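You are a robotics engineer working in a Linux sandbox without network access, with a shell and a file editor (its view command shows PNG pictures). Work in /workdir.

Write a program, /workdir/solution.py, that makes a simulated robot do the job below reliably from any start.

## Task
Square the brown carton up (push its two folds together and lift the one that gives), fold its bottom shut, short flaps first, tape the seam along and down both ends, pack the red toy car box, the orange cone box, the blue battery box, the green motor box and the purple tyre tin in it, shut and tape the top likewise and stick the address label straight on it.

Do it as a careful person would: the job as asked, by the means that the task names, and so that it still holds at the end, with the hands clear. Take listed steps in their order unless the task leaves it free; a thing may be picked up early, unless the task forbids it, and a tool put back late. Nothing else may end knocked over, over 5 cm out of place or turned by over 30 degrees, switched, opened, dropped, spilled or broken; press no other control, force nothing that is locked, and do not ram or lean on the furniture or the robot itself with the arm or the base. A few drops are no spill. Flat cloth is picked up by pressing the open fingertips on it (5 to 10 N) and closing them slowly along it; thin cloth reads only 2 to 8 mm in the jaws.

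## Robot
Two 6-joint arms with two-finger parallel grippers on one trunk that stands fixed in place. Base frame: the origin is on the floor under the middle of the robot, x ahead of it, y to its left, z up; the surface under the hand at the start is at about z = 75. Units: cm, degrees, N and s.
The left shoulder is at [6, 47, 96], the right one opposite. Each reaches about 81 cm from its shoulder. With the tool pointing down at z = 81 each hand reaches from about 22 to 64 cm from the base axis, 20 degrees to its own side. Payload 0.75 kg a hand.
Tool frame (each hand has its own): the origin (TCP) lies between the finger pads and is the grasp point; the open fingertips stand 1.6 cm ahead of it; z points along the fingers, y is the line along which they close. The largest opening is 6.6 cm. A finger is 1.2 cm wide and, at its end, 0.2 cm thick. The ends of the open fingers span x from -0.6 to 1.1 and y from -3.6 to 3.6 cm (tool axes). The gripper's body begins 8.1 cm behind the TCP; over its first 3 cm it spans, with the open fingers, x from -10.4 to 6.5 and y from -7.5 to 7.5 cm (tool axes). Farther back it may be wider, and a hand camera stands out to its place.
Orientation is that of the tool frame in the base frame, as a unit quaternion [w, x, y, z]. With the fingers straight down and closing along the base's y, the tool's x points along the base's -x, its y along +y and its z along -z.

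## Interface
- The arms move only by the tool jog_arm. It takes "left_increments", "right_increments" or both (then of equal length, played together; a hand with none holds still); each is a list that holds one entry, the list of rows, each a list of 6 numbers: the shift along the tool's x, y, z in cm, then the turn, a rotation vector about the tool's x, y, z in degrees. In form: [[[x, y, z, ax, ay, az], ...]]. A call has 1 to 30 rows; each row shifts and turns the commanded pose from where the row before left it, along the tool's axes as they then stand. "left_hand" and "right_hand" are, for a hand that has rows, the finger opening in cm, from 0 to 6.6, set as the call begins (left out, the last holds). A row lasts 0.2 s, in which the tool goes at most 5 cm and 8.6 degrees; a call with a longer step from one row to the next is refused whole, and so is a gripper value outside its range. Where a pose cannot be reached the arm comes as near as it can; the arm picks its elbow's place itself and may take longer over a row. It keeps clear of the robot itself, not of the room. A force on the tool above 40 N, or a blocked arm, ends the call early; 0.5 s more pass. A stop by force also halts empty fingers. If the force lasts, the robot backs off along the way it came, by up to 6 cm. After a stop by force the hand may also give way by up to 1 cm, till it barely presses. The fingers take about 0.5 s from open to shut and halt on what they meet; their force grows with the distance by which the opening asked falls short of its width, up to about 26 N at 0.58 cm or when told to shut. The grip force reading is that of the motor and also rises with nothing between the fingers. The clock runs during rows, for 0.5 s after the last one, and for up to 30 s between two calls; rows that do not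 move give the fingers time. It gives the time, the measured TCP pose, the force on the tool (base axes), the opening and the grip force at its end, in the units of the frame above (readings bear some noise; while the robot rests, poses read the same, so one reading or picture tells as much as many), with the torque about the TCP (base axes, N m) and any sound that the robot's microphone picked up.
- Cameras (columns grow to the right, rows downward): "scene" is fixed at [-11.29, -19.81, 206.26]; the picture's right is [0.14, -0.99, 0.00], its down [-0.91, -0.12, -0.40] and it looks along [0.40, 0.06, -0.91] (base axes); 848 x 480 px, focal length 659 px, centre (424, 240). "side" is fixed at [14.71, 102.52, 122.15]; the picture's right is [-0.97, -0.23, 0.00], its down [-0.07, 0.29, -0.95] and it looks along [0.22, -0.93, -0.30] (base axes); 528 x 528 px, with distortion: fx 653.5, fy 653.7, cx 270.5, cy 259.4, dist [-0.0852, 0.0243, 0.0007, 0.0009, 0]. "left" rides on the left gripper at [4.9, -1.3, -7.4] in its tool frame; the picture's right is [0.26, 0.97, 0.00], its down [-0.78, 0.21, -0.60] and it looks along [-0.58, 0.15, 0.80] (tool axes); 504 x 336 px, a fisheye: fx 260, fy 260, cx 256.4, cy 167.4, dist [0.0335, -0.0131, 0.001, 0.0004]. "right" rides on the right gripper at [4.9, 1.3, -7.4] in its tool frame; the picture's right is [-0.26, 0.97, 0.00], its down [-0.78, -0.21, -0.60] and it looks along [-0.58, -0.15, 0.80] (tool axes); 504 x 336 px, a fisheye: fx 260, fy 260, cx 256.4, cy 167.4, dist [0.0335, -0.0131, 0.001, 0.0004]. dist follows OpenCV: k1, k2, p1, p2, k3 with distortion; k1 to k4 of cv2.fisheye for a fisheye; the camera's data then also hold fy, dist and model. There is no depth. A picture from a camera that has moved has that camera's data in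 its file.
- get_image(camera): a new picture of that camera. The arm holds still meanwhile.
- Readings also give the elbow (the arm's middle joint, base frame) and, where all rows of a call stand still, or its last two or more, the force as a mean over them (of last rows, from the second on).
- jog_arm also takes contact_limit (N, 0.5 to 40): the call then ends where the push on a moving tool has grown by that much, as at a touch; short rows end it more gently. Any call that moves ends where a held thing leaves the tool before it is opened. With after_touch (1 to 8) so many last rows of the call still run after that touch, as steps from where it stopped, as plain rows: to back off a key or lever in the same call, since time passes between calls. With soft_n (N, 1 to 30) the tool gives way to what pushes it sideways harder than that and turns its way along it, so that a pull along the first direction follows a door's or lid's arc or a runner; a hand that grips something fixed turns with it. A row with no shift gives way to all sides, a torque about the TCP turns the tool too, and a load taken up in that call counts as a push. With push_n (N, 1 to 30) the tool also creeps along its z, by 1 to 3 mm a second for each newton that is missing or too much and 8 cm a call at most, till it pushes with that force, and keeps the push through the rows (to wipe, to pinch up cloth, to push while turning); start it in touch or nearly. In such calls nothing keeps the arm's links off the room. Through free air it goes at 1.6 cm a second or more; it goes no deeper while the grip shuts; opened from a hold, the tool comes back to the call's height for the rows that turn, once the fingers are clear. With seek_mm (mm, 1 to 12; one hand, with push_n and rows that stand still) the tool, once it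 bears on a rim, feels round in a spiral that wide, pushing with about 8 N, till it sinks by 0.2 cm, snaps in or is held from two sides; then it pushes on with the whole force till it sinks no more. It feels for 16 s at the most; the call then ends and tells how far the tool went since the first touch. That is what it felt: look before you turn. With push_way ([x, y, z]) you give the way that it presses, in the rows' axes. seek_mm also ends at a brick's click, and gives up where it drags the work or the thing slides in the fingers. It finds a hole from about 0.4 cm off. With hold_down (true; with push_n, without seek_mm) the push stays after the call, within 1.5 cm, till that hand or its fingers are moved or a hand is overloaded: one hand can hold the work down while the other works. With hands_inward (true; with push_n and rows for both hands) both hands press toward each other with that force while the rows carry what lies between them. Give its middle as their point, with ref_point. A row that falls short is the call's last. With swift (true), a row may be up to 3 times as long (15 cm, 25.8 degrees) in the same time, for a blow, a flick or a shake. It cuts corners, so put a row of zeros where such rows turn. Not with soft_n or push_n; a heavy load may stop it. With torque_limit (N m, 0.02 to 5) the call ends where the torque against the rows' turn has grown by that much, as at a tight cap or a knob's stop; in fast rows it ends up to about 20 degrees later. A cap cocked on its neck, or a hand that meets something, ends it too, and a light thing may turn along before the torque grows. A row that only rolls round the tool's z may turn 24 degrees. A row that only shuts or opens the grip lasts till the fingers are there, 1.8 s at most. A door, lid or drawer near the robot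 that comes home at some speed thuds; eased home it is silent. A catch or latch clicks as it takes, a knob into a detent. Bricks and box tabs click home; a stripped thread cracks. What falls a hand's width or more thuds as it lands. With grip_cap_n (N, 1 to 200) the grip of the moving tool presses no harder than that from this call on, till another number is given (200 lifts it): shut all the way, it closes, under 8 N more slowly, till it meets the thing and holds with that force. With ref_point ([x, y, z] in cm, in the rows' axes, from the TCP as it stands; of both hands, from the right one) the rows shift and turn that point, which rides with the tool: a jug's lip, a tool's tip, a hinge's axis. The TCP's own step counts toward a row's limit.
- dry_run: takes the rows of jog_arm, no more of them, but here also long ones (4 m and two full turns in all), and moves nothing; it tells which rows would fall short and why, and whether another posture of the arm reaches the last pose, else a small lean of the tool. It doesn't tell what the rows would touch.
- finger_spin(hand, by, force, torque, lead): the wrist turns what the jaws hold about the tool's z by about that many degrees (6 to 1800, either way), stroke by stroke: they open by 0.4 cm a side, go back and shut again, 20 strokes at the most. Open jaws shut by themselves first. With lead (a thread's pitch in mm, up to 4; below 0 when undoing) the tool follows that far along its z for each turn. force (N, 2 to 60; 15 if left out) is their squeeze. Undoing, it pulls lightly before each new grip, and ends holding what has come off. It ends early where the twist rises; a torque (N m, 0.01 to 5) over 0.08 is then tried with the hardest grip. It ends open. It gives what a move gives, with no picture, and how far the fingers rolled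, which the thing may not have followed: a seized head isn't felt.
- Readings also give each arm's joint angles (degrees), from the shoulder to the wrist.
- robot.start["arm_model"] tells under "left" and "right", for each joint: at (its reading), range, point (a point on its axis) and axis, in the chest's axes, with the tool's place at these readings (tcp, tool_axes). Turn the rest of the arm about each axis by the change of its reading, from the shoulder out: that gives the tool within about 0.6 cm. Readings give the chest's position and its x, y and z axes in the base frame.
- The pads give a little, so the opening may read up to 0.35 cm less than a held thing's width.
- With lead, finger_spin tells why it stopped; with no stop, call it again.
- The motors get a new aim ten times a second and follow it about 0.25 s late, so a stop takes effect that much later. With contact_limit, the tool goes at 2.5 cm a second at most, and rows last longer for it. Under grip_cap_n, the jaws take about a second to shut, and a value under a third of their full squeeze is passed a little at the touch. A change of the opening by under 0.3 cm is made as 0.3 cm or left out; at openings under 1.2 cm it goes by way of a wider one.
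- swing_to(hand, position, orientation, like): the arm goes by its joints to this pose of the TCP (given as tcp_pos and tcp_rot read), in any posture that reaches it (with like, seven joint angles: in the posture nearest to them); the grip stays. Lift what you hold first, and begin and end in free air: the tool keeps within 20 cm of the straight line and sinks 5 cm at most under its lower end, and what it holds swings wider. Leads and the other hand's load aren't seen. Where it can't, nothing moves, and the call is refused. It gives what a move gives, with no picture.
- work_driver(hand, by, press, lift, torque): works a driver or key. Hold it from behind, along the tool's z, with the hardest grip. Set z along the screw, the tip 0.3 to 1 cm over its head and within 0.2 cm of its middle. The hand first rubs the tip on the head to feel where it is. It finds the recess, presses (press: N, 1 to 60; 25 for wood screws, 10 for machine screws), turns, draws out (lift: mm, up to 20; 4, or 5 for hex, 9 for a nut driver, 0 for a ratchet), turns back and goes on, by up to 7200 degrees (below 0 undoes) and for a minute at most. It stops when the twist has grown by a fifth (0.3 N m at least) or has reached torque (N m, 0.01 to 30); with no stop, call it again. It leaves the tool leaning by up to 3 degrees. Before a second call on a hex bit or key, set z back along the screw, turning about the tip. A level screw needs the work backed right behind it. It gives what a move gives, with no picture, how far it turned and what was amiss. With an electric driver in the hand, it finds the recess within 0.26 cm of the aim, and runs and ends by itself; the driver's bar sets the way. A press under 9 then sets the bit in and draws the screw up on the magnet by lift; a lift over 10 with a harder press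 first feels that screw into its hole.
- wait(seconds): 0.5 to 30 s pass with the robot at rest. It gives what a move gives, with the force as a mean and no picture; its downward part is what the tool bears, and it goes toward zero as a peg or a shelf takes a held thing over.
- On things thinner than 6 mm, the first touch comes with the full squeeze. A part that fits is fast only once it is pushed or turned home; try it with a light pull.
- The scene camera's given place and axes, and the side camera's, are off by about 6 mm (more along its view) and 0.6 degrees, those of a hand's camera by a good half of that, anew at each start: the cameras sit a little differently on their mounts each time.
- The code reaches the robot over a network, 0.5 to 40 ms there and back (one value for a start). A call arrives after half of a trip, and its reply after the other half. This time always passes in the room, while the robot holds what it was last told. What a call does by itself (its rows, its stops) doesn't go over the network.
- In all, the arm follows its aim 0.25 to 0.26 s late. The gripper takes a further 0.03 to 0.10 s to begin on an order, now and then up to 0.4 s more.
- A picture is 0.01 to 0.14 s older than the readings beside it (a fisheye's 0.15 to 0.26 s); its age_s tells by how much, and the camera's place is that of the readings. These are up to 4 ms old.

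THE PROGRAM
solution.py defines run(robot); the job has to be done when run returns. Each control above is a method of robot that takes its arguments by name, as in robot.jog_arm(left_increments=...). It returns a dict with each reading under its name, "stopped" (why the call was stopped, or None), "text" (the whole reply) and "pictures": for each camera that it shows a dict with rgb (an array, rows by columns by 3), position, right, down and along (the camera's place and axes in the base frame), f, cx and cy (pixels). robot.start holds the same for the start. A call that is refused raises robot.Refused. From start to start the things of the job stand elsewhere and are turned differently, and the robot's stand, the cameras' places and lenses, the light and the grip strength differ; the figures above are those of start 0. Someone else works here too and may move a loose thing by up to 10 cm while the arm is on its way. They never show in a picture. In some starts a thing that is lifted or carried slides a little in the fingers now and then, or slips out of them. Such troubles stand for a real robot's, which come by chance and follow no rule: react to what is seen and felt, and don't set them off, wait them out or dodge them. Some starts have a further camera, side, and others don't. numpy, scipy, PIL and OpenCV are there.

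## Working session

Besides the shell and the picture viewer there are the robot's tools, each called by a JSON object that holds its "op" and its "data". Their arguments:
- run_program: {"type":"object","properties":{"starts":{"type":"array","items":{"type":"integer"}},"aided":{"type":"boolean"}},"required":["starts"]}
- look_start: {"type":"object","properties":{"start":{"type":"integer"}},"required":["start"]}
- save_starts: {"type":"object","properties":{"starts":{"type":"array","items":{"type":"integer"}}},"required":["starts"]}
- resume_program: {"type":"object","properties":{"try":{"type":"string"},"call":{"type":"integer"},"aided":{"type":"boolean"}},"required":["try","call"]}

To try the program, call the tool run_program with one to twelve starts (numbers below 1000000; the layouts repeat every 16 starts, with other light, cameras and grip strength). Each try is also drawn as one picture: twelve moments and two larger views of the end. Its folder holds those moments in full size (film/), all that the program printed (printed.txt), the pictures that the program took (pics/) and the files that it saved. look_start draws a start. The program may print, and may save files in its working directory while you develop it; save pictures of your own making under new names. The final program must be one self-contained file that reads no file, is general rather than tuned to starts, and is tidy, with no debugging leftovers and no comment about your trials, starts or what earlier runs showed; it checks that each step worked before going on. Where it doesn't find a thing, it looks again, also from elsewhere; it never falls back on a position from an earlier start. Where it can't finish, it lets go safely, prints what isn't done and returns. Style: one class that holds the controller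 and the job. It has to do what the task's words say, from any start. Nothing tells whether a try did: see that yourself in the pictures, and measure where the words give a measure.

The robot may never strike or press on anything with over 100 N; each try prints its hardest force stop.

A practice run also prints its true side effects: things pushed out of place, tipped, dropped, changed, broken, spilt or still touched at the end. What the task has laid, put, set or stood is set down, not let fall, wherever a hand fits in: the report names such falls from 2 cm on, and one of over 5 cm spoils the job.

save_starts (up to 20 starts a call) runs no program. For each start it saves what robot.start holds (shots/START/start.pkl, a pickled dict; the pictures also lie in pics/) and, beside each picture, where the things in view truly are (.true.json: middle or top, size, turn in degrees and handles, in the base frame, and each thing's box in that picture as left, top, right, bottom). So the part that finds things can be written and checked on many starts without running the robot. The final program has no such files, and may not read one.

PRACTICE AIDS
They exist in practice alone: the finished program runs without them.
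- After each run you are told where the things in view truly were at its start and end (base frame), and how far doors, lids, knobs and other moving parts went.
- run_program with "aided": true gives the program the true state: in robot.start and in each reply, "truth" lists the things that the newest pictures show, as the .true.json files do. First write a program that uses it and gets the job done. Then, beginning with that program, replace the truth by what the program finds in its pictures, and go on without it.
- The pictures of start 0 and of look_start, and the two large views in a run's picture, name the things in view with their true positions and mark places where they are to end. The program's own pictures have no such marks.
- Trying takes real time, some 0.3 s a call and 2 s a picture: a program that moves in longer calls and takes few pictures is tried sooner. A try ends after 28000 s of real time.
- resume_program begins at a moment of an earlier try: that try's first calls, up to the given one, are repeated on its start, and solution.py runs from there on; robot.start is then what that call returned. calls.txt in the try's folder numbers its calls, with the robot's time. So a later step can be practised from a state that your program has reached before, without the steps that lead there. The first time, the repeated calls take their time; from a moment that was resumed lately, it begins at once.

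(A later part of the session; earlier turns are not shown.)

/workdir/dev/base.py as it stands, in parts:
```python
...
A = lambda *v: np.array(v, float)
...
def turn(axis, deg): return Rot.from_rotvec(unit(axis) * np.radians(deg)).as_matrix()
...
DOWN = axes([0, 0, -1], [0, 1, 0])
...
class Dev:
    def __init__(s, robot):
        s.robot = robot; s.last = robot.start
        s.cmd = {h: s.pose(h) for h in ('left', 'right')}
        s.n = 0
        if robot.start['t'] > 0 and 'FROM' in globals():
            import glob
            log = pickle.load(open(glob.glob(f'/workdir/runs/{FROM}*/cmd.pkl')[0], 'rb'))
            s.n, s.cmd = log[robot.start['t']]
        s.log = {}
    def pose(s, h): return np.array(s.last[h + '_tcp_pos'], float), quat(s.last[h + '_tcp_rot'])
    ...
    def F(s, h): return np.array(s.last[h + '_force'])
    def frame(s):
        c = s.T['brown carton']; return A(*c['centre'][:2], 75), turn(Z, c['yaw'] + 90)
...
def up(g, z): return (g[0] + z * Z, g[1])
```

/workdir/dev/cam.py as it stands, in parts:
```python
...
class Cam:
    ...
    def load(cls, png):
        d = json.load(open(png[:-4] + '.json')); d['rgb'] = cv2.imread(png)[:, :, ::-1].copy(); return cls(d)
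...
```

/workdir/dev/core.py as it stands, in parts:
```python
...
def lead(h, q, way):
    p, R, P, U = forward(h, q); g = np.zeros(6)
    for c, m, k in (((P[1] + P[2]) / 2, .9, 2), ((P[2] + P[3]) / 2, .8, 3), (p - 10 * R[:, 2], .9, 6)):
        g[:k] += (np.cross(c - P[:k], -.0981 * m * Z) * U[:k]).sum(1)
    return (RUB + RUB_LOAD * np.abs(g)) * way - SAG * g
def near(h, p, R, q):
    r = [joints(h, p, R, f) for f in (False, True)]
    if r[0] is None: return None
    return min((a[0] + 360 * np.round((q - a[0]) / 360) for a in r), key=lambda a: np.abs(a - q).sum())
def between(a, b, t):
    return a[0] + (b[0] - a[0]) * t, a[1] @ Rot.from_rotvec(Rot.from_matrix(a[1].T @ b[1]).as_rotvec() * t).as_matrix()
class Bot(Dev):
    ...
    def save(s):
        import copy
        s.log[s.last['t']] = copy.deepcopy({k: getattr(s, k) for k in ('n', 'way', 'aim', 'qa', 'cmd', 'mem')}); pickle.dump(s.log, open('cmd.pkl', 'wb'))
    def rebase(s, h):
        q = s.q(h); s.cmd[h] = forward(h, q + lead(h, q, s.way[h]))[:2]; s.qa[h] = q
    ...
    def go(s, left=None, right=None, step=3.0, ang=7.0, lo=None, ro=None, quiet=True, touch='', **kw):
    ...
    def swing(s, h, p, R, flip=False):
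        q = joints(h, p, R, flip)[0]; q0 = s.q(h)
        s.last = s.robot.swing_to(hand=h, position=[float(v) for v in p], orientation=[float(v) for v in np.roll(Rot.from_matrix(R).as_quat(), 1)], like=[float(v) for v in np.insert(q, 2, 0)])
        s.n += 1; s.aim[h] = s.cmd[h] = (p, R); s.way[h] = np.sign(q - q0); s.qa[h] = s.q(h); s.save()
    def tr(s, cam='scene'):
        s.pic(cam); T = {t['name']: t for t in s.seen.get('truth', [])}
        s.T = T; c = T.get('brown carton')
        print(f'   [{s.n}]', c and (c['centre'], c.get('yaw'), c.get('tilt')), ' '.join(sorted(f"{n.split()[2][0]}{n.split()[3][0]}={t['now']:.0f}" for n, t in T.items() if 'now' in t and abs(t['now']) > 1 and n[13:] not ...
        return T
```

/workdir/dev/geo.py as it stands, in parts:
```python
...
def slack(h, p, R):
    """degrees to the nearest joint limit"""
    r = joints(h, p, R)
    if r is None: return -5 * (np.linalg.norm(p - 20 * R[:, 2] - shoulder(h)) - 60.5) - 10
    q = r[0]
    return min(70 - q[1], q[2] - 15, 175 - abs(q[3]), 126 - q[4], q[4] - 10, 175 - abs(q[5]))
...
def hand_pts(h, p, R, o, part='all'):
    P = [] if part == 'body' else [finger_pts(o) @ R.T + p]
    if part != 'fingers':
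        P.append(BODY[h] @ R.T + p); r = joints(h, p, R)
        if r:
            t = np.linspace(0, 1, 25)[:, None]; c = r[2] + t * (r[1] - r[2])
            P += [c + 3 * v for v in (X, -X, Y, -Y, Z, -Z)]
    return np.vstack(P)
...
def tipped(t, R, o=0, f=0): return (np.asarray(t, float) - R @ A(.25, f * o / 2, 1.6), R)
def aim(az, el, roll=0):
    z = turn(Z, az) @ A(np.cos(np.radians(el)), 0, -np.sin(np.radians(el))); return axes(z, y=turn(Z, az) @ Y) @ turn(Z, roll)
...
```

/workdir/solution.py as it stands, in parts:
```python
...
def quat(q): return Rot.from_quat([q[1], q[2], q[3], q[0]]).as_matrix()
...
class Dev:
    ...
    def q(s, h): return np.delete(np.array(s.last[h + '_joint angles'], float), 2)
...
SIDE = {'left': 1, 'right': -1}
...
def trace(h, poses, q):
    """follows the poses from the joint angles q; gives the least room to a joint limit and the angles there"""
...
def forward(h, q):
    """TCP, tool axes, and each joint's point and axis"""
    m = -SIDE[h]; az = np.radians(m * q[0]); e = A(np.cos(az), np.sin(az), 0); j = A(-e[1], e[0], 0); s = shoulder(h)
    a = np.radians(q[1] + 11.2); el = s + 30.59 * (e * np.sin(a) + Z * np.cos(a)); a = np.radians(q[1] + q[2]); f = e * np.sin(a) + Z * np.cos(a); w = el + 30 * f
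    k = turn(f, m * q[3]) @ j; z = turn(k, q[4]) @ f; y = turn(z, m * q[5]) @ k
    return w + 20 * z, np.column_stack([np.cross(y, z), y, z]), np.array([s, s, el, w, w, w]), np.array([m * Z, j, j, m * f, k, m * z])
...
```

```bash
cd /workdir; tail -5 runs/030*/calls.txt; ls runs/030*/ runs/030*/film; dev/m -r 030 2 600 side/-1 scene/-1; python3 -c "
import json
for t in json.load(open('shots/11/pics/000_scene.true.json'))['things']: print(t)"
```

```text
75 88.7 s get_image
76 90.1 s jog_arm
77 91.0 s jog_arm
78 91.0 s get_image
79 91.0 s get_image
runs/030_start11/:
calls.txt
cmd.pkl
film
film.png
pics
printed.txt
solution.py

runs/030_start11/film:
00_69s.png
01_74s.png
02_74s.png
03_80s.png
04_80s.png
05_85s.png
06_85s.png
07_90s.png
08_90s.png
09_91s.png
10_91s.png
11_91s.png
/workdir/runs/030_start11 2 (600, 1200, 3)
{'name': 'brown carton', 'centre': [41.1, -3.0, 75.2], 'size': [22.0, 10.1, 0.4], 'yaw': -92.0, 'tilt': 0, 'foot_top_z': [75.0, 75.3]}
{'name': 'red toy car box', 'centre': [27.7, 29.3, 77.2], 'size': [8.5, 4.0, 3.6], 'yaw': -90.0, 'tilt': 0, 'foot_top_z': [75.4, 79.0], 'box': [250, 231, 306, 263]}
{'name': 'brown carton inside', 'top': [36.6, -2.9, 82.8], 'size': [20.8, 13.8], 'yaw': -92.0}
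{'name': 'orange cone box', 'centre': [35.1, 29.7, 77.0], 'size': [7.0, 4.2, 3.2], 'yaw': -90.0, 'tilt': 0, 'foot_top_z': [75.4, 78.6], 'box': [261, 191, 307, 222]}
{'name': 'blue battery box', 'centre': [42.0, 26.5, 77.2], 'size': [6.0, 3.1, 3.6], 'yaw': -90.0, 'tilt': 0, 'foot_top_z': [75.4, 79.0], 'box': [289, 159, 328, 186]}
{'name': 'green motor box', 'centre': [36.1, 18.5, 76.9], 'size': [5.0, 3.6, 3.0], 'yaw': -90.0, 'tilt': 0, 'foot_top_z': [75.4, 78.4], 'box': [330, 198, 362, 224]}
{'name': 'purple tyre tin', 'centre': [28.1, 18.1, 77.2], 'size': [4.9, 4.9, 3.6], 'yaw': -90.0, 'tilt': 0, 'foot_top_z': [75.4, 79.0], 'box': [325, 239, 355, 269]}
{'name': 'address label', 'centre': [53.8, 17.8, 82.5], 'size': [7.6, 11.4, 0.0], 'yaw': -86.0, 'tilt': 0, 'foot_top_z': [82.4, 82.6], 'box': [339, 75, 388, 140]}
{'name': 'grey order tray', 'centre': [34.5, 24.5, 75.6], 'size': [24.0, 23.0, 1.2], 'yaw': -90.0, 'tilt': 0, 'foot_top_z': [75.0, 76.2], 'box': [236, 148, 388, 287]}
{'name': 'brown carton left bottom flap', 'centre': [32.7, 0.8, 75.8], 'handles': [[29.7, -1.5, 75.9]], 'moves': 'turns', 'axis': [-0.03, -1.0, 0.03], 'pivot': [36.5, 0.7, 75.8], 'now': 0.0, 'shut_open': [90.0, 0.0], 'box': [397, 252, 470, 272]}
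{'name': 'brown carton front bottom flap', 'centre': [32.2, -2.7, 75.2], 'handles': [[29.3, 0.9, 75.2]], 'moves': 'turns', 'axis': [0.03, 1.0, 0.0], 'pivot': [36.0, -2.8, 75.2], 'now': 0.0, 'shut_open': [90.0, 0.0], 'box': [397, 259, 470, 275]}
{'name': 'brown carton left wall', 'centre': [41.2, 0.5, 75.8], 'moves': 'turns', 'axis': [-1.0, 0.03, 0.0], 'pivot': [41.0, -7.0, 75.9], 'now': 2.0, 'shut_open': [90.0, 0.0], 'box': [406, 168, 493, 216]}
{'name': 'label feeder', 'centre': [56.4, 18.0, 78.7], 'size': [12.0, 11.8, 7.5], 'yaw': -86.0, 'tilt': 0, 'foot_top_z': [75.0, 82.5], 'box': [329, 61, 403, 137]}
{'name': 'remote control', 'centre': [56.2, 44.0, 76.3], 'size': [6.3, 11.8, 2.7], 'yaw': -86.0, 'tilt': 0, 'foot_top_z': [75.0, 77.7], 'box': [227, 60, 252, 109]}
{'name': 'brown carton back bottom flap', 'centre': [31.8, -17.7, 76.1], 'handles': [[28.7, -21.2, 76.1]], 'moves': 'turns', 'axis': [-0.03, -1.0, 0.0], 'pivot': [35.6, -17.8, 76.1], 'now': 0.0, 'shut_open': [90.0, 0.0], 'box': [525, 242, 604, 295]}
{'name': 'brown carton left top flap', 'centre': [49.7, 0.2, 75.8], 'handles': [[52.7, 0.2, 75.8]], 'moves': 'turns', 'axis': [0.03, 1.0, -0.03], 'pivot': [45.9, 0.4, 75.8], 'now': 0.0, 'shut_open': [90.0, 0.0], 'box': [415, 131, 499, 182]}
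```

View /workdir/v/a.png

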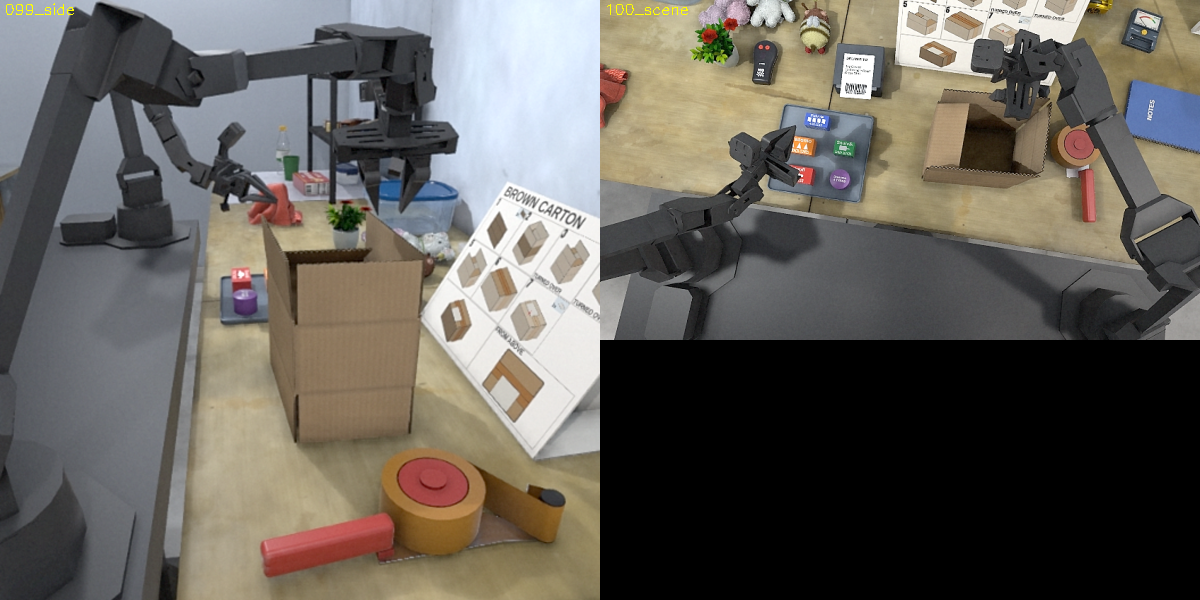

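View /workdir/start0/pics/000_scene.png

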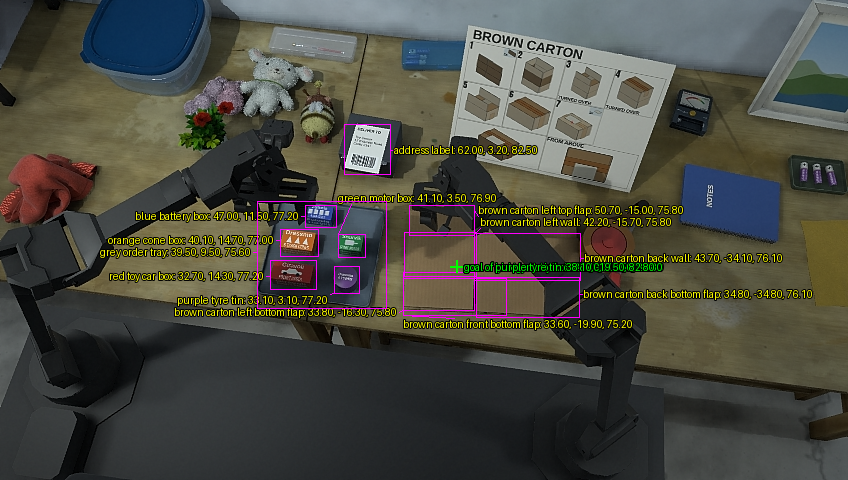

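```bash
cd /workdir; cat > dev/e19.py <<'E'
FROM='030'
def run(robot):
    d = Bot(robot); d.tr('side'); c, K = d.frame(); print(d.T['brown carton'])
    # local: x away from the robot, y to the left
    W = lambda x, y, z: c + K @ A(x + 7.7, y, z - 75)
    def P(f, s, r0=5.0, t=0):
        r = np.radians(f); return tipped(W(0, s * (11 - r0 * np.sin(r) + .35 * np.cos(r)), 92.35 + r0 * np.cos(r) + .35 * np.sin(r)), K @ turn(X, s * t) @ DOWN)
    d.go(right=[up(d.aim['right'], 2), up(P(60, 1), 9)], ro=0)
    d.go(right=P(60, 1), quiet=False)
    for f in (90, 105, 120, 135, 150):
        d.go(right=[P(a, 1) for a in (f - 10, f - 5, f)], step=1.2, quiet=False, touch='r'); d.tr('right')
        if abs(d.F('right')[2]) > 22: break
    d.go(right=[P(90, 1), up(P(80, 1), 6)], step=2); d.tr('right'); d.tr('side')
    d.last = robot.wait(seconds=10); d.tr('right')
E
dev/b core turnlib e19
```

```text
(no output)
```

{"op": "resume_program", "data": {"try": "runs/030_start11", "call": 77, "aided": true}}

```text
start 11: the program ran to its end; ended at 91 s after 1 calls; force stops 0; side effects: none; picture: runs/031_start11/film.png
truly, at the start (base frame, cm): brown carton middle [41.1, -3.0, 75.2], turned -92.0 degrees; red toy car box middle [27.7, 29.3, 77.2], turned -90.0 degrees; brown carton inside top [36.6, -2.9, 82.8], turned -92.0 degrees; orange cone box middle [35.1, 29.7, 77.0], turned -90.0 degrees; blue battery box middle [42.0, 26.5, 77.2], turned -90.0 degrees; green motor box middle [36.1, 18.5, 76.9], turned -90.0 degrees; purple tyre tin middle [28.1, 18.1, 77.2], turned -90.0 degrees; address label middle [53.8, 17.8, 82.5], turned -86.0 degrees; grey order tray middle [34.5, 24.5, 75.6], turned -90.0 degrees; brown carton left bottom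 flap middle [32.7, 0.8, 75.8], turned to 0.0 degrees (shut 90.0, open 0.0); brown carton front bottom flap middle [32.2, -2.7, 75.2], turned to 0.0 degrees (shut 90.0, open 0.0); brown carton left wall middle [41.2, 0.5, 75.8], turned to 2.0 degrees (shut 90.0, open 0.0); label feeder middle [56.4, 18.0, 78.7], turned -86.0 degrees; remote control middle [56.2, 44.0, 76.3], turned -86.0 degrees; brown carton back bottom flap middle [31.8, -17.7, 76.1], turned to 0.0 degrees (shut 90.0, open 0.0); brown carton left top flap middle [49.7, 0.2, 75.8], turned to 0.0 degrees (shut 90.0, open 0.0)
truly, at the end (base frame, cm): brown carton middle [32.2, -13.2, 87.6], turned -86.0 degrees; red toy car box middle [27.7, 29.3, 77.2], turned -90.0 degrees; brown carton inside top [39.9, -12.7, 92.1], turned -86.0 degrees; orange cone box middle [35.1, 29.8, 77.0], turned -90.0 degrees; blue battery box middle [42.0, 26.6, 77.2], turned -90.0 degrees; green motor box middle [36.1, 18.6, 76.9], turned -90.0 degrees; purple tyre tin middle [28.2, 18.1, 77.2], turned -90.0 degrees; address label middle [53.8, 17.8, 82.5], turned -86.0 degrees; brown carton back bottom flap middle [47.5, -13.6, 96.5], turned to 0.3 degrees (shut 90.0, open 0.0); brown carton left bottom flap middle [39.1, -5.5, 94.3], turned to 59.1 degrees (shut 90.0, open 0.0); brown carton right bottom flap middle [40.6, -24.6, 96.1], turned to -0.0 degrees (shut 90.0, open 0.0); brown carton back wall middle [47.6, -13.6, 87.6], turned to 95.5 degrees (shut 90.0, open 0.0); brown carton front bottom flap middle [31.9, -13.2, 96.5], turned to -4.7 degrees (shut 90.0, open 0.0); brown carton left wall middle [39.2, -2.2, 87.6], turned to 84.5 degrees (shut 90.0, open 0.0); grey order tray middle [34.5, 24.6, 75.6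], turned -90.0 degrees; brown carton right wall middle [40.6, -24.6, 87.6], turned to 84.5 degrees (shut 90.0, open 0.0)
truly, parts that move: brown carton left bottom flap turns from 90 (shut) to 0 (open) degrees: 0 at the start, 0 to 59.2 on the way, 59.1 at the end; brown carton front bottom flap turns from 90 (shut) to 0 (open) degrees: 0 at the start, -4.7 to 0.2 on the way, -4.7 at the end; brown carton left wall turns from 90 (shut) to 0 (open) degrees: 2 at the start, 2 to 87.2 on the way, 84.5 at the end; brown carton back bottom flap turns from 90 (shut) to 0 (open) degrees: 0 at the start, -0.4 to 13.9 on the way, 0.3 at the end; brown carton left top flap turns from 90 (shut) to 0 (open) degrees: 0 at the start, 0 to 0 on the way, 0 at the end; brown carton back wall turns from 90 (shut) to 0 (open) degrees: 93.3 at the start, 92.8 to 95.5 on the way, 95.5 at the end; brown carton right wall turns from 90 (shut) to 0 (open) degrees: 86.7 at the start, 84.5 to 87.2 on the way, 84.5 at the end; brown carton right bottom flap turns from 90 (shut) to 0 (open) degrees: -0 at the start, -0 to -0 on the way, -0 at the end
   [78] ([32.2, -13.2, 87.6], -86.0, 90) fb=-5 lb=59 rw=84 
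{'name': 'brown carton', 'centre': [32.2, -13.2, 87.6], 'size': [22.0, 10.1, 0.4], 'yaw': -86.0, 'tilt': 90, 'foot_top_z': [82.6, 92.7]}
   LIMIT right -99 [ 50.  45.  20.   0. 113.  39.]
```

```bash
cd /workdir; sed -i 's/d.go(right=\[up(d.aim\[.right.\], 2), up(P(60, 1), 9)\], ro=0)/d.go(right=[up(P(60, 1, t=15), 8), up(P(60, 1, t=5), 2)], ro=0)/; s/up(P(80, 1), 6)/up(P(80, 1, t=10), 6)/' dev/e19.py; dev/b core turnlib e19
```

```text
(no output)
```

{"op": "resume_program", "data": {"try": "runs/030_start11", "call": 77, "aided": true}}

```text
start 11: the program ran to its end; ended at 114 s after 18 calls; force stops 0; side effects: none; picture: runs/032_start11/film.png
truly, at the start (base frame, cm): brown carton middle [41.1, -3.0, 75.2], turned -92.0 degrees; red toy car box middle [27.7, 29.3, 77.2], turned -90.0 degrees; brown carton inside top [36.6, -2.9, 82.8], turned -92.0 degrees; orange cone box middle [35.1, 29.7, 77.0], turned -90.0 degrees; blue battery box middle [42.0, 26.5, 77.2], turned -90.0 degrees; green motor box middle [36.1, 18.5, 76.9], turned -90.0 degrees; purple tyre tin middle [28.1, 18.1, 77.2], turned -90.0 degrees; address label middle [53.8, 17.8, 82.5], turned -86.0 degrees; grey order tray middle [34.5, 24.5, 75.6], turned -90.0 degrees; brown carton left bottom flap middle [32.7, 0.8, 75.8], turned to 0.0 degrees (shut 90.0, open 0.0); brown carton front bottom flap middle [32.2, -2.7, 75.2], turned to 0.0 degrees (shut 90.0, open 0.0); brown carton left wall middle [41.2, 0.5, 75.8], turned to 2.0 degrees (shut 90.0, open 0.0); label feeder middle [56.4, 18.0, 78.7], turned -86.0 degrees; remote control middle [56.2, 44.0, 76.3], turned -86.0 degrees; brown carton back bottom flap middle [31.8, -17.7, 76.1], turned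 to 0.0 degrees (shut 90.0, open 0.0); brown carton left top flap middle [49.7, 0.2, 75.8], turned to 0.0 degrees (shut 90.0, open 0.0)
truly, at the end (base frame, cm): brown carton middle [32.2, -11.6, 87.6], turned -88.0 degrees; red toy car box middle [27.7, 29.3, 77.2], turned -90.0 degrees; brown carton inside top [39.8, -11.3, 92.1], turned -88.0 degrees; orange cone box middle [35.1, 29.8, 77.0], turned -90.0 degrees; blue battery box middle [42.0, 26.6, 77.2], turned -90.0 degrees; green motor box middle [36.1, 18.6, 76.9], turned -90.0 degrees; purple tyre tin middle [28.2, 18.1, 77.2], turned -90.0 degrees; address label middle [53.8, 17.8, 82.5], turned -86.0 degrees; brown carton left bottom flap middle [39.4, -4.2, 91.7], turned to 99.9 degrees (shut 90.0, open 0.0); brown carton front bottom flap middle [32.1, -11.6, 96.5], turned to -1.4 degrees (shut 90.0, open 0.0); brown carton back bottom flap middle [47.5, -11.7, 96.5], turned to 0.3 degrees (shut 90.0, open 0.0); brown carton left wall middle [39.5, -0.5, 87.6], turned to 87.4 degrees (shut 90.0, open 0.0); brown carton back wall middle [47.5, -11.7, 87.6], turned to 92.6 degrees (shut 90.0, open 0.0); brown carton right bottom flap middle [40.2, -22.8, 96.1], turned to -0.0 degrees (shut 90.0, open 0.0); grey order tray middle [34.5, 24.6, 75.6], turned -90.0 degrees; brown carton right wall middle [40.2, -22.8, 87.6], turned to 87.4 degrees (shut 90.0, open 0.0)
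truly, parts that move: brown carton left bottom flap turns from 90 (shut) to 0 (open) degrees: 0 at the start, 0 to 137.4 on the way, 99.9 at the end; brown carton front bottom flap turns from 90 (shut) to 0 (open) degrees: 0 at the start, -4.7 to 0 on the way, -1.4 at the end; brown carton left wall turns from 90 (shut) to 0 (open) degrees: 2 at the start, 2 to 87.4 on the way, 87.4 at the end; brown carton back bottom flap turns from 90 (shut) to 0 (open) degrees: 0 at the start, 0 to 0.3 on the way, 0.3 at the end; brown carton left top flap turns from 90 (shut) to 0 (open) degrees: 0 at the start, 0 to 0 on the way, -0 at the end; brown carton right bottom flap turns from 90 (shut) to 0 (open) degrees: -0 at the start, -0 to -0 on the way, -0 at the end; brown carton back wall turns from 90 (shut) to 0 (open) degrees: 95.5 at the start, 92.6 to 95.5 on the way, 92.6 at the end; brown carton right wall turns from 90 (shut) to 0 (open) degrees: 84.5 at the start, 84.5 to 87.4 on the way, 87.4 at the end
   [78] ([32.2, -13.2, 87.6], -86.0, 90) fb=-5 lb=59 rw=84 
{'name': 'brown carton', 'centre': [32.2, -13.2, 87.6], 'size': [22.0, 10.1, 0.4], 'yaw': -86.0, 'tilt': 90, 'foot_top_z': [82.6, 92.7]}
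#80 r p=[39.6 -5.7 96.8] e=[-0.1  0.1  0.1] r=[0 0 0] F=[ -9 -11  -3] o=0.0 j=[51 38 50  0 91 47] 
#81 r p=[39.7 -6.3 95.7] e=[-0.1  0.3  1.4] r=[ 1 -1  0] F=[ 8 11  9] o=0.0 j=[50 35 57  0 86 46] 
   [82] ([32.3, -13.6, 87.6], -86.0, 90) fb=-4 lb=63 
#83 r p=[40.  -6.5 93.8] e=[0.3 0.1 0.8] r=[ 1 -1  0] F=[ 2  2 10] o=0.0 j=[50 37 59  0 84 46] 
   [84] ([32.2, -13.5, 87.6], -88.0, 90) fb=-1 lb=97 
#85 r p=[40.1 -6.2 92.6] e=[0.4 0.  0.9] r=[ 1 -1  0] F=[0 0 9] o=0.0 j=[50 38 59  0 82 46] 
   [86] ([32.2, -13.4, 87.6], -88.0, 90) bt=1 fb=-1 lb=118 
#87 r p=[40.1 -5.4 91.6] e=[0.5 0.  1. ] r=[ 1 -1  0] F=[ -7 -10   7] o=0.0 j=[51 39 58  0 81 47] 
   [88] ([32.3, -12.6, 88.1], -88.0, 90) bt=1 fb=-1 lb=133 
#89 r p=[40.  -4.4 90.6] e=[0.5 0.  0.8] r=[ 1 -1  0] F=[-6 -9  5] o=0.0 j=[52 42 56  0 81 48] 
   [90] ([32.2, -10.7, 89.3], -88.0, 91) fb=-1 lb=137 
   [92] ([32.2, -11.6, 87.6], -88.0, 90) fb=-1 lb=100 rw=87 
   [93] ([32.2, -11.6, 87.6], -88.0, 90) fb=-1 lb=100 rw=87 
   [94] ([32.2, -11.6, 87.6], -88.0, 90) fb=-1 lb=100 rw=87
```

```bash
cd /workdir
cat > dev/e20.py <<'E'
FROM='032'
def plan(c, K):
    W = lambda x, y, z: c + K @ A(x + 7.7, y, z - 75)
    def P(f, s, r0=5.0, t=0):
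        r = np.radians(f); return tipped(W(0, s * (11.2 - r0 * np.sin(r) + .45 * np.cos(r)), 92.35 + r0 * np.cos(r) + .35 * np.sin(r)), K @ turn(X, t) @ DOWN)
    def L(f, s, y, R, r0=5.5):
        r = np.radians(f); return tipped(W(s * (7.7 - r0 * np.sin(r) + .8 * np.cos(r)), y, 92.75 + r0 * np.cos(r) + .3 * np.sin(r)), K @ R)
    return W, P, L
def run(robot):
    d = Bot(robot); d.tr('side'); c, K = d.frame(); W, P, L = plan(c, K)
    RL = K @ aim(-75, 35)
    d.go(left=tipped(W(0, 16, 94), RL), right=[up(P(60, 1, t=20), 8), up(P(-15, -1, t=25), 5), P(-15, -1, t=25)], lo=5, ro=0)
    d.go(left=tipped(W(0, 11.9, 90.5), RL), step=1, quiet=False)
    d.go(right=[P(f, -1, 5.5, np.interp(f, [0, 90], [25, 0])) for f in range(-5, 46, 10)], quiet=False, touch='r'); d.tr('side')
    d.go(right=[P(f, -1, 5, np.interp(f, [0, 90], [25, 0])) for f in range(55, 96, 10)], quiet=False, touch='r'); d.tr('side')
    d.go(left=tipped(W(0, 16, 100), RL))
    for z in (90.0, 89.2, 88.4):
        c, K = d.frame(); W, P, L = plan(c, K)
        Q = lambda z: tipped(W(0, -11 + 4, z), K @ DOWN)
        d.go(right=[Q(93), Q(z)], step=.8, quiet=False, touch='r'); d.tr('side')
        d.go(right=Q(98), step=2); T = d.tr('side')
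        if T['brown carton right bottom flap']['now'] > 85: break
    c, K = d.frame(); W, P, L = plan(c, K)
    RB = aim(-70, 45); RF = aim(20, 45)
    d.go(left=[up(L(-25, 1, 6, RB), 6), L(-25, 1, 6, RB)], right=[tipped(W(-3, -5, 103), K @ aim(20, 60)), up(L(-25, -1, 3, RF), 5), L(-25, -1, 3, RF)][:], lo=0, quiet=False)
    for f0, f1 in ((-15, 45), (55, 95)):
        ff = range(f0, f1 + 1, 10)
        d.go(left=[L(f, 1, 6, RB, np.interp(f, [40, 90], [5.5, 4.5])) for f in ff], right=[L(f, -1, np.interp(f, [30, 90], [3, -2]), RF, np.interp(f, [40, 90], [5.5, 4.5])) for f in ff], quiet=False, touch='lr'); d.tr('side')
    d.go(left=[L(50, 1, 6, RB), up(L(30, 1, 8, RB), 3)], right=[L(50, -1, -2, RF), up(L(0, -1, -4, RF), 3)]); d.tr('side'); d.tr('left')
E
cat > /tmp/c.py <<'E'
exec(open('/workdir/dev/view.py').read())
exec(open('/workdir/dev/e20.py').read())
from scipy.spatial import cKDTree
W,P,L=plan(A(32.2,-11.6,75),turn(Z,2))
RB = aim(-70, 45); RF = aim(20, 45)
for f in (-25,0,30,60,90):
    a=L(f,1,6,RB,np.interp(f,[40,90],[5.5,4.5])); b=L(f,-1,np.interp(f,[30,90],[3,-2]),RF,np.interp(f,[40,90],[5.5,4.5]))
    print(f,slack('left',*a),slack('right',*b),cKDTree(hand_pts('left',*a,0)).query(hand_pts('right',*b,0))[0].min())
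print(slack('left',*up(L(-25,1,6,RB),6)))
E
python3 /tmp/c.py; dev/b core turnlib e20; tail -6 runs/032*/calls.txt
```

```text
-25 28.597383960040062 36.31343723879884 14.492687897633349
0 32.86230551028787 34.82707504408602 10.993177228252371
30 29.402391069854694 31.521876912651933 6.545212829020838
60 23.854988110656272 25.309087088973484 5.440068465911862
90 19.715342700654315 19.928686105943733 5.734041740165711
22.84718367882816
90 101.6 s get_image
91 103.6 s jog_arm
92 103.6 s get_image
93 103.6 s get_image
94 114.1 s wait
95 114.1 s get_image
```

{"op": "resume_program", "data": {"try": "runs/032_start11", "call": 94, "aided": true}}

```text
start 11: the program crashed; ended at 114 s after 0 calls; force stops 0; side effects: none; picture: runs/033_start11/film.png
truly, at the start (base frame, cm): brown carton middle [41.1, -3.0, 75.2], turned -92.0 degrees; red toy car box middle [27.7, 29.3, 77.2], turned -90.0 degrees; brown carton inside top [36.6, -2.9, 82.8], turned -92.0 degrees; orange cone box middle [35.1, 29.7, 77.0], turned -90.0 degrees; blue battery box middle [42.0, 26.5, 77.2], turned -90.0 degrees; green motor box middle [36.1, 18.5, 76.9], turned -90.0 degrees; purple tyre tin middle [28.1, 18.1, 77.2], turned -90.0 degrees; address label middle [53.8, 17.8, 82.5], turned -86.0 degrees; grey order tray middle [34.5, 24.5, 75.6], turned -90.0 degrees; brown carton left bottom flap middle [32.7, 0.8, 75.8], turned to 0.0 degrees (shut 90.0, open 0.0); brown carton front bottom flap middle [32.2, -2.7, 75.2], turned to 0.0 degrees (shut 90.0, open 0.0); brown carton left wall middle [41.2, 0.5, 75.8], turned to 2.0 degrees (shut 90.0, open 0.0); label feeder middle [56.4, 18.0, 78.7], turned -86.0 degrees; remote control middle [56.2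, 44.0, 76.3], turned -86.0 degrees; brown carton back bottom flap middle [31.8, -17.7, 76.1], turned to 0.0 degrees (shut 90.0, open 0.0); brown carton left top flap middle [49.7, 0.2, 75.8], turned to 0.0 degrees (shut 90.0, open 0.0)
truly, at the end (base frame, cm): brown carton middle [32.2, -11.6, 87.6], turned -88.0 degrees; red toy car box middle [27.7, 29.3, 77.2], turned -90.0 degrees; brown carton inside top [39.8, -11.3, 92.1], turned -88.0 degrees; orange cone box middle [35.1, 29.8, 77.0], turned -90.0 degrees; blue battery box middle [42.0, 26.6, 77.2], turned -90.0 degrees; green motor box middle [36.1, 18.6, 76.9], turned -90.0 degrees; purple tyre tin middle [28.2, 18.1, 77.2], turned -90.0 degrees; address label middle [53.8, 17.8, 82.5], turned -86.0 degrees; brown carton left bottom flap middle [39.4, -4.2, 91.7], turned to 99.9 degrees (shut 90.0, open 0.0); brown carton front bottom flap middle [32.1, -11.6, 96.5], turned to -1.4 degrees (shut 90.0, open 0.0); brown carton back bottom flap middle [47.5, -11.7, 96.5], turned to 0.3 degrees (shut 90.0, open 0.0); brown carton left wall middle [39.5, -0.5, 87.6], turned to 87.4 degrees (shut 90.0, open 0.0); brown carton back wall middle [47.5, -11.7, 87.6], turned to 92.6 degrees (shut 90.0, open 0.0); brown carton right bottom flap middle [40.2, -22.8, 96.1], turned to -0.0 degrees (shut 90.0, open 0.0); grey order tray middle [34.5, 24.6, 75.6], turned -90.0 degrees; brown carton right wall middle [40.2, -22.8, 87.6], turned to 87.4 degrees (shut 90.0, open 0.0)
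truly, parts that move: brown carton left bottom flap turns from 90 (shut) to 0 (open) degrees: 0 at the start, 0 to 137.4 on the way, 99.9 at the end; brown carton front bottom flap turns from 90 (shut) to 0 (open) degrees: 0 at the start, -4.7 to 0 on the way, -1.4 at the end; brown carton left wall turns from 90 (shut) to 0 (open) degrees: 2 at the start, 2 to 87.4 on the way, 87.4 at the end; brown carton back bottom flap turns from 90 (shut) to 0 (open) degrees: 0 at the start, 0 to 0.3 on the way, 0.3 at the end; brown carton left top flap turns from 90 (shut) to 0 (open) degrees: 0 at the start, 0 to 0 on the way, -0 at the end; brown carton right bottom flap turns from 90 (shut) to 0 (open) degrees: -0 at the start, -0 to -0 on the way, -0 at the end; brown carton back wall turns from 90 (shut) to 0 (open) degrees: 95.5 at the start, 92.6 to 95.5 on the way, 92.6 at the end; brown carton right wall turns from 90 (shut) to 0 (open) degrees: 84.5 at the start, 84.5 to 87.4 on the way, 87.4 at the end
Traceback (most recent call last):
  File "solution.py", line 289, in run
    d = Bot(robot); d.tr('side'); c, K = d.frame(); W, P, L = plan(c, K)
  File "solution.py", line 205, in __init__
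    st = pickle.load(open(glob.glob(f'/workdir/runs/{FROM}*/cmd.pkl')[0], 'rb'))[robot.start['t']]
         ~~~~~~~~~~~~~~~~~~~~~~~~~~~~~~~~~~~~~~~~~~~~~~~~~~~~~~~~~~~~~~~~~~~~~~~^^^^^^^^^^^^^^^^^^
KeyError: 114.1
```

```bash
cd /workdir; python3 - <<'E'
s=open('dev/core.py').read()
s=s.replace("""            st = pickle.load(open(glob.glob(f'/workdir/runs/{FROM}*/cmd.pkl')[0], 'rb'))[robot.start['t']]
""","""            log = pickle.load(open(glob.glob(f'/workdir/runs/{FROM}*/cmd.pkl')[0], 'rb'))
            s.log = {t: v for t, v in log.items() if t <= robot.start['t'] + .01}; st = pickle.loads(pickle.dumps(s.log[max(s.log)]))
""")
open('dev/core.py','w').write(s)
E
dev/b core turnlib e20
```

```text
(no output)
```

{"op": "resume_program", "data": {"try": "runs/032_start11", "call": 94, "aided": true}}

```text
start 11: the program ran to its end; ended at 114 s after 1 calls; force stops 0; side effects: none; picture: runs/034_start11/film.png
truly, at the start (base frame, cm): brown carton middle [41.1, -3.0, 75.2], turned -92.0 degrees; red toy car box middle [27.7, 29.3, 77.2], turned -90.0 degrees; brown carton inside top [36.6, -2.9, 82.8], turned -92.0 degrees; orange cone box middle [35.1, 29.7, 77.0], turned -90.0 degrees; blue battery box middle [42.0, 26.5, 77.2], turned -90.0 degrees; green motor box middle [36.1, 18.5, 76.9], turned -90.0 degrees; purple tyre tin middle [28.1, 18.1, 77.2], turned -90.0 degrees; address label middle [53.8, 17.8, 82.5], turned -86.0 degrees; grey order tray middle [34.5, 24.5, 75.6], turned -90.0 degrees; brown carton left bottom flap middle [32.7, 0.8, 75.8], turned to 0.0 degrees (shut 90.0, open 0.0); brown carton front bottom flap middle [32.2, -2.7, 75.2], turned to 0.0 degrees (shut 90.0, open 0.0); brown carton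 left wall middle [41.2, 0.5, 75.8], turned to 2.0 degrees (shut 90.0, open 0.0); label feeder middle [56.4, 18.0, 78.7], turned -86.0 degrees; remote control middle [56.2, 44.0, 76.3], turned -86.0 degrees; brown carton back bottom flap middle [31.8, -17.7, 76.1], turned to 0.0 degrees (shut 90.0, open 0.0); brown carton left top flap middle [49.7, 0.2, 75.8], turned to 0.0 degrees (shut 90.0, open 0.0)
truly, at the end (base frame, cm): brown carton middle [32.2, -11.6, 87.6], turned -88.0 degrees; red toy car box middle [27.7, 29.3, 77.2], turned -90.0 degrees; brown carton inside top [39.8, -11.3, 92.1], turned -88.0 degrees; orange cone box middle [35.1, 29.8, 77.0], turned -90.0 degrees; blue battery box middle [42.0, 26.6, 77.2], turned -90.0 degrees; green motor box middle [36.1, 18.6, 76.9], turned -90.0 degrees; purple tyre tin middle [28.2, 18.1, 77.2], turned -90.0 degrees; address label middle [53.8, 17.8, 82.5], turned -86.0 degrees; brown carton left bottom flap middle [39.4, -4.2, 91.7], turned to 99.9 degrees (shut 90.0, open 0.0); brown carton front bottom flap middle [32.1, -11.6, 96.5], turned to -1.4 degrees (shut 90.0, open 0.0); brown carton back bottom flap middle [47.5, -11.7, 96.5], turned to 0.3 degrees (shut 90.0, open 0.0); brown carton left wall middle [39.5, -0.5, 87.6], turned to 87.4 degrees (shut 90.0, open 0.0); brown carton back wall middle [47.5, -11.7, 87.6], turned to 92.6 degrees (shut 90.0, open 0.0); brown carton right bottom flap middle [40.2, -22.8, 96.1], turned to -0.0 degrees (shut 90.0, open 0.0); grey order tray middle [34.5, 24.6, 75.6], turned -90.0 degrees; brown carton right wall middle [40.2, -22.8, 87.6], turned to 87.4 degrees (shut 90.0, open 0.0)
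truly, parts that move: brown carton left bottom flap turns from 90 (shut) to 0 (open) degrees: 0 at the start, 0 to 99.9 on the way, 99.9 at the end; brown carton front bottom flap turns from 90 (shut) to 0 (open) degrees: 0 at the start, -1.4 to 0 on the way, -1.4 at the end; brown carton left wall turns from 90 (shut) to 0 (open) degrees: 2 at the start, 2 to 87.4 on the way, 87.4 at the end; brown carton back bottom flap turns from 90 (shut) to 0 (open) degrees: 0 at the start, 0 to 0.3 on the way, 0.3 at the end; brown carton left top flap turns from 90 (shut) to 0 (open) degrees: 0 at the start, 0 to 0 on the way, 0 at the end; brown carton back wall turns from 90 (shut) to 0 (open) degrees: 92.6 at the start, 92.6 to 92.6 on the way, 92.6 at the end; brown carton right bottom flap turns from 90 (shut) to 0 (open) degrees: -0 at the start, -0 to -0 on the way, -0 at the end; brown carton right wall turns from 90 (shut) to 0 (open) degrees: 87.4 at the start, 87.4 to 87.4 on the way, 87.4 at the end
   [92] ([32.2, -11.6, 87.6], -88.0, 90) fb=-1 lb=100 rw=87 
   LIMIT left -105 [  42.   15.  110. -280.   25.  262.]
```

```bash
cd /workdir; python3 - <<'E'
s=open('dev/core.py').read()
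s=s.replace("""pickle.dump(s.log, open('cmd.pkl', 'wb'))
    def rebase""","""s.dump()
    def dump(s):
        if 'MOCK' not in globals(): pickle.dump(s.log, open('cmd.pkl', 'wb'))
    def to(s, h, pose, o=None):
        t = [between(s.aim[h], pose, k / 20) for k in range(1, 21)]
        if trace(h, t, s.qa[h])[0] < 3: s.swing(h, *pose)
        s.go(**{h: pose, h[0] + 'o': o})
    def rebase""")
s=s.replace("""        s.T = T; c = T.get('brown carton')
""","""        s.T = T; c = T.get('brown carton')
        if s.log: s.log[max(s.log)]['T'] = T; s.dump()
""")
open('dev/core.py','w').write(s)
E
cat > dev/mock <<'E'
#!/usr/bin/env python3
"""runs solution.py against ideal kinematics; argument: robot time to start from"""
import sys, pickle, glob, os
os.chdir('/tmp'); MOCK = 1
exec(open('/workdir/solution.py').read())
log = pickle.load(open(glob.glob(f'/workdir/runs/{FROM}*/cmd.pkl')[0], 'rb'))
t0 = max(t for t in log if len(sys.argv) < 2 or t <= float(sys.argv[1]) + .01); st = log[t0]
Ts = [log[t]['T'] for t in sorted(log) if t <= t0 and 'T' in log[t]]
T0 = Ts[-1] if Ts else {'brown carton': dict(name='brown carton', centre=[32.2, -11.6, 87.6], yaw=-88, tilt=90), 'brown carton right bottom flap': dict(name='brown carton right bottom flap', now=0)}
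class M:
    def __init__(s):
        s.q = dict(st['qa']); s.c = dict(st['cmd']); s.t = t0; s.o = {h: 0 for h in SIDE}; s.start = s.read()
    def read(s):
        r = dict(t=s.t, stopped=None, text='', truth=list(T0.values()), pictures={c: {} for c in ('left', 'right', 'scene', 'side')})
        for h in SIDE:
            p, R = forward(h, s.q[h])[:2]
            r.update({h + '_tcp_pos': p, h + '_tcp_rot': np.roll(Rot.from_matrix(R).as_quat(), 1), h + '_force': [0, 0, 0], h + '_torque': [0, 0, 0], h + '_opening': s.o[h], h + '_finger_force': 0, h + '_joint angles': np.insert(s.q[h], 2, 0)})
        return r
    def jog_arm(s, **k):
        for h in SIDE:
            for r in k.get(h + '_increments', [[]])[0]:
                p, R = s.c[h]; s.c[h] = (p + R @ r[:3], R @ Rot.from_rotvec(np.radians(r[3:])).as_matrix()); q = near(h, *s.c[h], s.q[h])
                if q is not None:
                    way = np.clip((q - s.q[h]) / .1, -1, 1); s.q[h] = q - lead(h, q, way)
            s.o[h] = k.get(h + '_hand', s.o[h])
        s.t += 1; return s.read()
    def swing_to(s, hand, position, orientation, like):
        s.q[hand] = np.delete(like, 2); s.c[hand] = (A(*position), quat(orientation)); print('   swing', hand, s.q[hand].round()); return s.read()
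    def get_image(s, camera): return s.read()
    def wait(s, seconds): return s.read()
Bot.report = lambda *a: None
Bot.tr = lambda s, cam='': setattr(s, 'T', T0) or T0
run(M()); print('mock ok')
E
chmod +x dev/mock
sed -i 's/    d.go(left=tipped(W(0, 16, 94), RL), right=/    d.to("left", tipped(W(-2, 22, 97), RL))\n    d.go(left=tipped(W(0, 16, 94), RL), right=/' dev/e20.py; dev/b core turnlib e20; dev/mock
```

```text
   swing left [ 37.   3. 120.  75.  30. -96.]
mock ok
```

{"op": "resume_program", "data": {"try": "runs/032_start11", "call": 94, "aided": true}}

```text
start 11: the program ran to its end; ended at 140 s after 22 calls; force stops 0; side effects: none; picture: runs/035_start11/film.png
truly, at the start (base frame, cm): brown carton middle [41.1, -3.0, 75.2], turned -92.0 degrees; red toy car box middle [27.7, 29.3, 77.2], turned -90.0 degrees; brown carton inside top [36.6, -2.9, 82.8], turned -92.0 degrees; orange cone box middle [35.1, 29.7, 77.0], turned -90.0 degrees; blue battery box middle [42.0, 26.5, 77.2], turned -90.0 degrees; green motor box middle [36.1, 18.5, 76.9], turned -90.0 degrees; purple tyre tin middle [28.1, 18.1, 77.2], turned -90.0 degrees; address label middle [53.8, 17.8, 82.5], turned -86.0 degrees; grey order tray middle [34.5, 24.5, 75.6], turned -90.0 degrees; brown carton left bottom flap middle [32.7, 0.8, 75.8], turned to 0.0 degrees (shut 90.0, open 0.0); brown carton front bottom flap middle [32.2, -2.7, 75.2], turned to 0.0 degrees (shut 90.0, open 0.0); brown carton left wall middle [41.2, 0.5, 75.8], turned to 2.0 degrees (shut 90.0, open 0.0); label feeder middle [56.4, 18.0, 78.7], turned -86.0 degrees; remote control middle [56.2, 44.0, 76.3], turned -86.0 degrees; brown carton back bottom flap middle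 [31.8, -17.7, 76.1], turned to 0.0 degrees (shut 90.0, open 0.0); brown carton left top flap middle [49.7, 0.2, 75.8], turned to 0.0 degrees (shut 90.0, open 0.0)
truly, at the end (base frame, cm): brown carton middle [35.9, -16.7, 87.6], turned -48.0 degrees; red toy car box middle [27.7, 29.3, 77.2], turned -90.0 degrees; brown carton inside top [41.7, -11.6, 92.1], turned -48.0 degrees; orange cone box middle [35.1, 29.8, 77.0], turned -90.0 degrees; blue battery box middle [42.0, 26.6, 77.2], turned -90.0 degrees; green motor box middle [36.1, 18.6, 76.9], turned -90.0 degrees; purple tyre tin middle [28.2, 18.1, 77.2], turned -90.0 degrees; address label middle [53.8, 17.8, 82.5], turned -86.0 degrees; brown carton back bottom flap middle [47.8, -7.0, 96.5], turned to 0.4 degrees (shut 90.0, open 0.0); brown carton front bottom flap middle [35.9, -16.7, 96.5], turned to 0.4 degrees (shut 90.0, open 0.0); brown carton left bottom flap middle [36.8, -6.3, 93.4], turned to 73.6 degrees (shut 90.0, open 0.0); brown carton back wall middle [47.8, -7.0, 87.6], turned to 92.6 degrees (shut 90.0, open 0.0); brown carton left wall middle [34.5, -3.5, 87.6], turned to 87.4 degrees (shut 90.0, open 0.0); brown carton right bottom flap middle [47.0, -17.4, 93.4], turned to 74.1 degrees (shut 90.0, open 0.0); brown carton back top flap middle [47.9, -7.0, 78.8], turned to -0.7 degrees (shut 90.0, open 0.0); brown carton right wall middle [49.3, -20.2, 87.6], turned to 87.4 degrees (shut 90.0, open 0.0)
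truly, parts that move: brown carton left bottom flap turns from 90 (shut) to 0 (open) degrees: 0 at the start, 0 to 99.9 on the way, 73.6 at the end; brown carton front bottom flap turns from 90 (shut) to 0 (open) degrees: 0 at the start, -1.4 to 9.5 on the way, 0.4 at the end; brown carton left wall turns from 90 (shut) to 0 (open) degrees: 2 at the start, 2 to 89.7 on the way, 87.4 at the end; brown carton back bottom flap turns from 90 (shut) to 0 (open) degrees: 0 at the start, -0.1 to 11.4 on the way, 0.4 at the end; brown carton left top flap turns from 90 (shut) to 0 (open) degrees: 0 at the start, 0 to 0 on the way, -0 at the end; brown carton back wall turns from 90 (shut) to 0 (open) degrees: 92.6 at the start, 90.3 to 92.8 on the way, 92.6 at the end; brown carton right bottom flap turns from 90 (shut) to 0 (open) degrees: -0 at the start, -0 to 115.5 on the way, 74.1 at the end; brown carton right wall turns from 90 (shut) to 0 (open) degrees: 87.4 at the start, 87.2 to 87.4 on the way, 87.4 at the end
   [92] ([32.2, -11.6, 87.6], -88.0, 90) fb=-1 lb=100 rw=87 
#96 l p=[39.3  1.8 91.7] e=[0.1 0.1 0.1] r=[0 1 0] F=[-4  5  2] o=5.0 j=[  46   23  104   87   22 -102] 
#97 r p=[ 40.8 -20.   98. ] e=[ 0.3 -0.8 -0. ] r=[ 0  0 -1] F=[ -5 -10  -1] o=0.0 j=[33 13 90 11 72 29] 
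   [98] ([32.2, -11.4, 87.7], -87.0, 90) fb=-1 lb=84 rb=42 rw=87 
#99 r p=[ 40.7 -17.9  94.2] e=[ 0.3 -0.4  0.3] r=[0 0 0] F=[-5 -7  3] o=0.0 j=[40 21 84  0 75 39] 
   [100] ([32.2, -11.4, 87.6], -87.0, 90) fb=-1 lb=74 rb=90 rw=87 
#102 r p=[ 40.6 -18.1  91.8] e=[ 0.1 -0.1  0.2] r=[0 0 0] F=[1 1 6] o=0.0 j=[40 22 87  0 71 37] 
   [103] ([32.2, -11.3, 87.6], -87.0, 90) fb=-1 lb=74 rb=116 rw=87 
   [105] ([32.0, -11.6, 87.6], -88.0, 90) fb=-1 lb=74 rb=92 rw=87 
#106 l p=[49.7 -4.2 99.5] e=[-0.2 -0.1  0.6] r=[-1  0  0] F=[ 5 -4  4] o=0.0 j=[ 45  40  53  24  46 -34] 
#106 r p=[28.  -8.9 99.1] e=[0.1 0.2 0.2] r=[0 0 0] F=[1 1 2] o=0.0 j=[ 75   2 113 -51  47  83] 
#107 l p=[46.6 -2.4 99.1] e=[3.  1.9 1. ] r=[ 0 -2  3] F=[21  2  5] o=0.0 j=[ 47  31  70  20  36 -31] 
#107 r p=[33.1 -9.8 97.9] e=[-1.2  0.3 -0.2] r=[0 1 1] F=[-13  -2   3] o=0.0 j=[ 66   4 112 -48  39  75] 
   [108] ([37.5, -16.2, 87.6], -57.0, 90) bb=11 bt=2 fb=10 lb=74 rb=77 
#109 l p=[45.9 -2.1 96.8] e=[3.6 2.2 2.9] r=[-2 -2  4] F=[12 10 17] o=0.0 j=[ 47  30  77  24  28 -34] 
#109 r p=[ 35.5 -14.2  93.7] e=[-0.2 -0.4 -0.3] r=[ 0  0 -1] F=[-9 -8  4] o=0.0 j=[ 59   4 122 -60  30  85] 
   [110] ([41.2, -17.5, 87.6], -43.0, 90) bb=11 fb=3 ft=3 lb=74 rb=77 
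   [112] ([35.9, -16.7, 87.6], -48.0, 90) lb=74 rb=74 rw=87 
   [113] ([35.9, -16.7, 87.6], -48.0, 90) lb=74 rb=74 rw=87
```

```bash
cd /workdir; dev/m 3 420 side/1,2,4,5,6,7/130,100,470,420
```

```text
/workdir/runs/035_start11 6 (790, 1260, 3)
```

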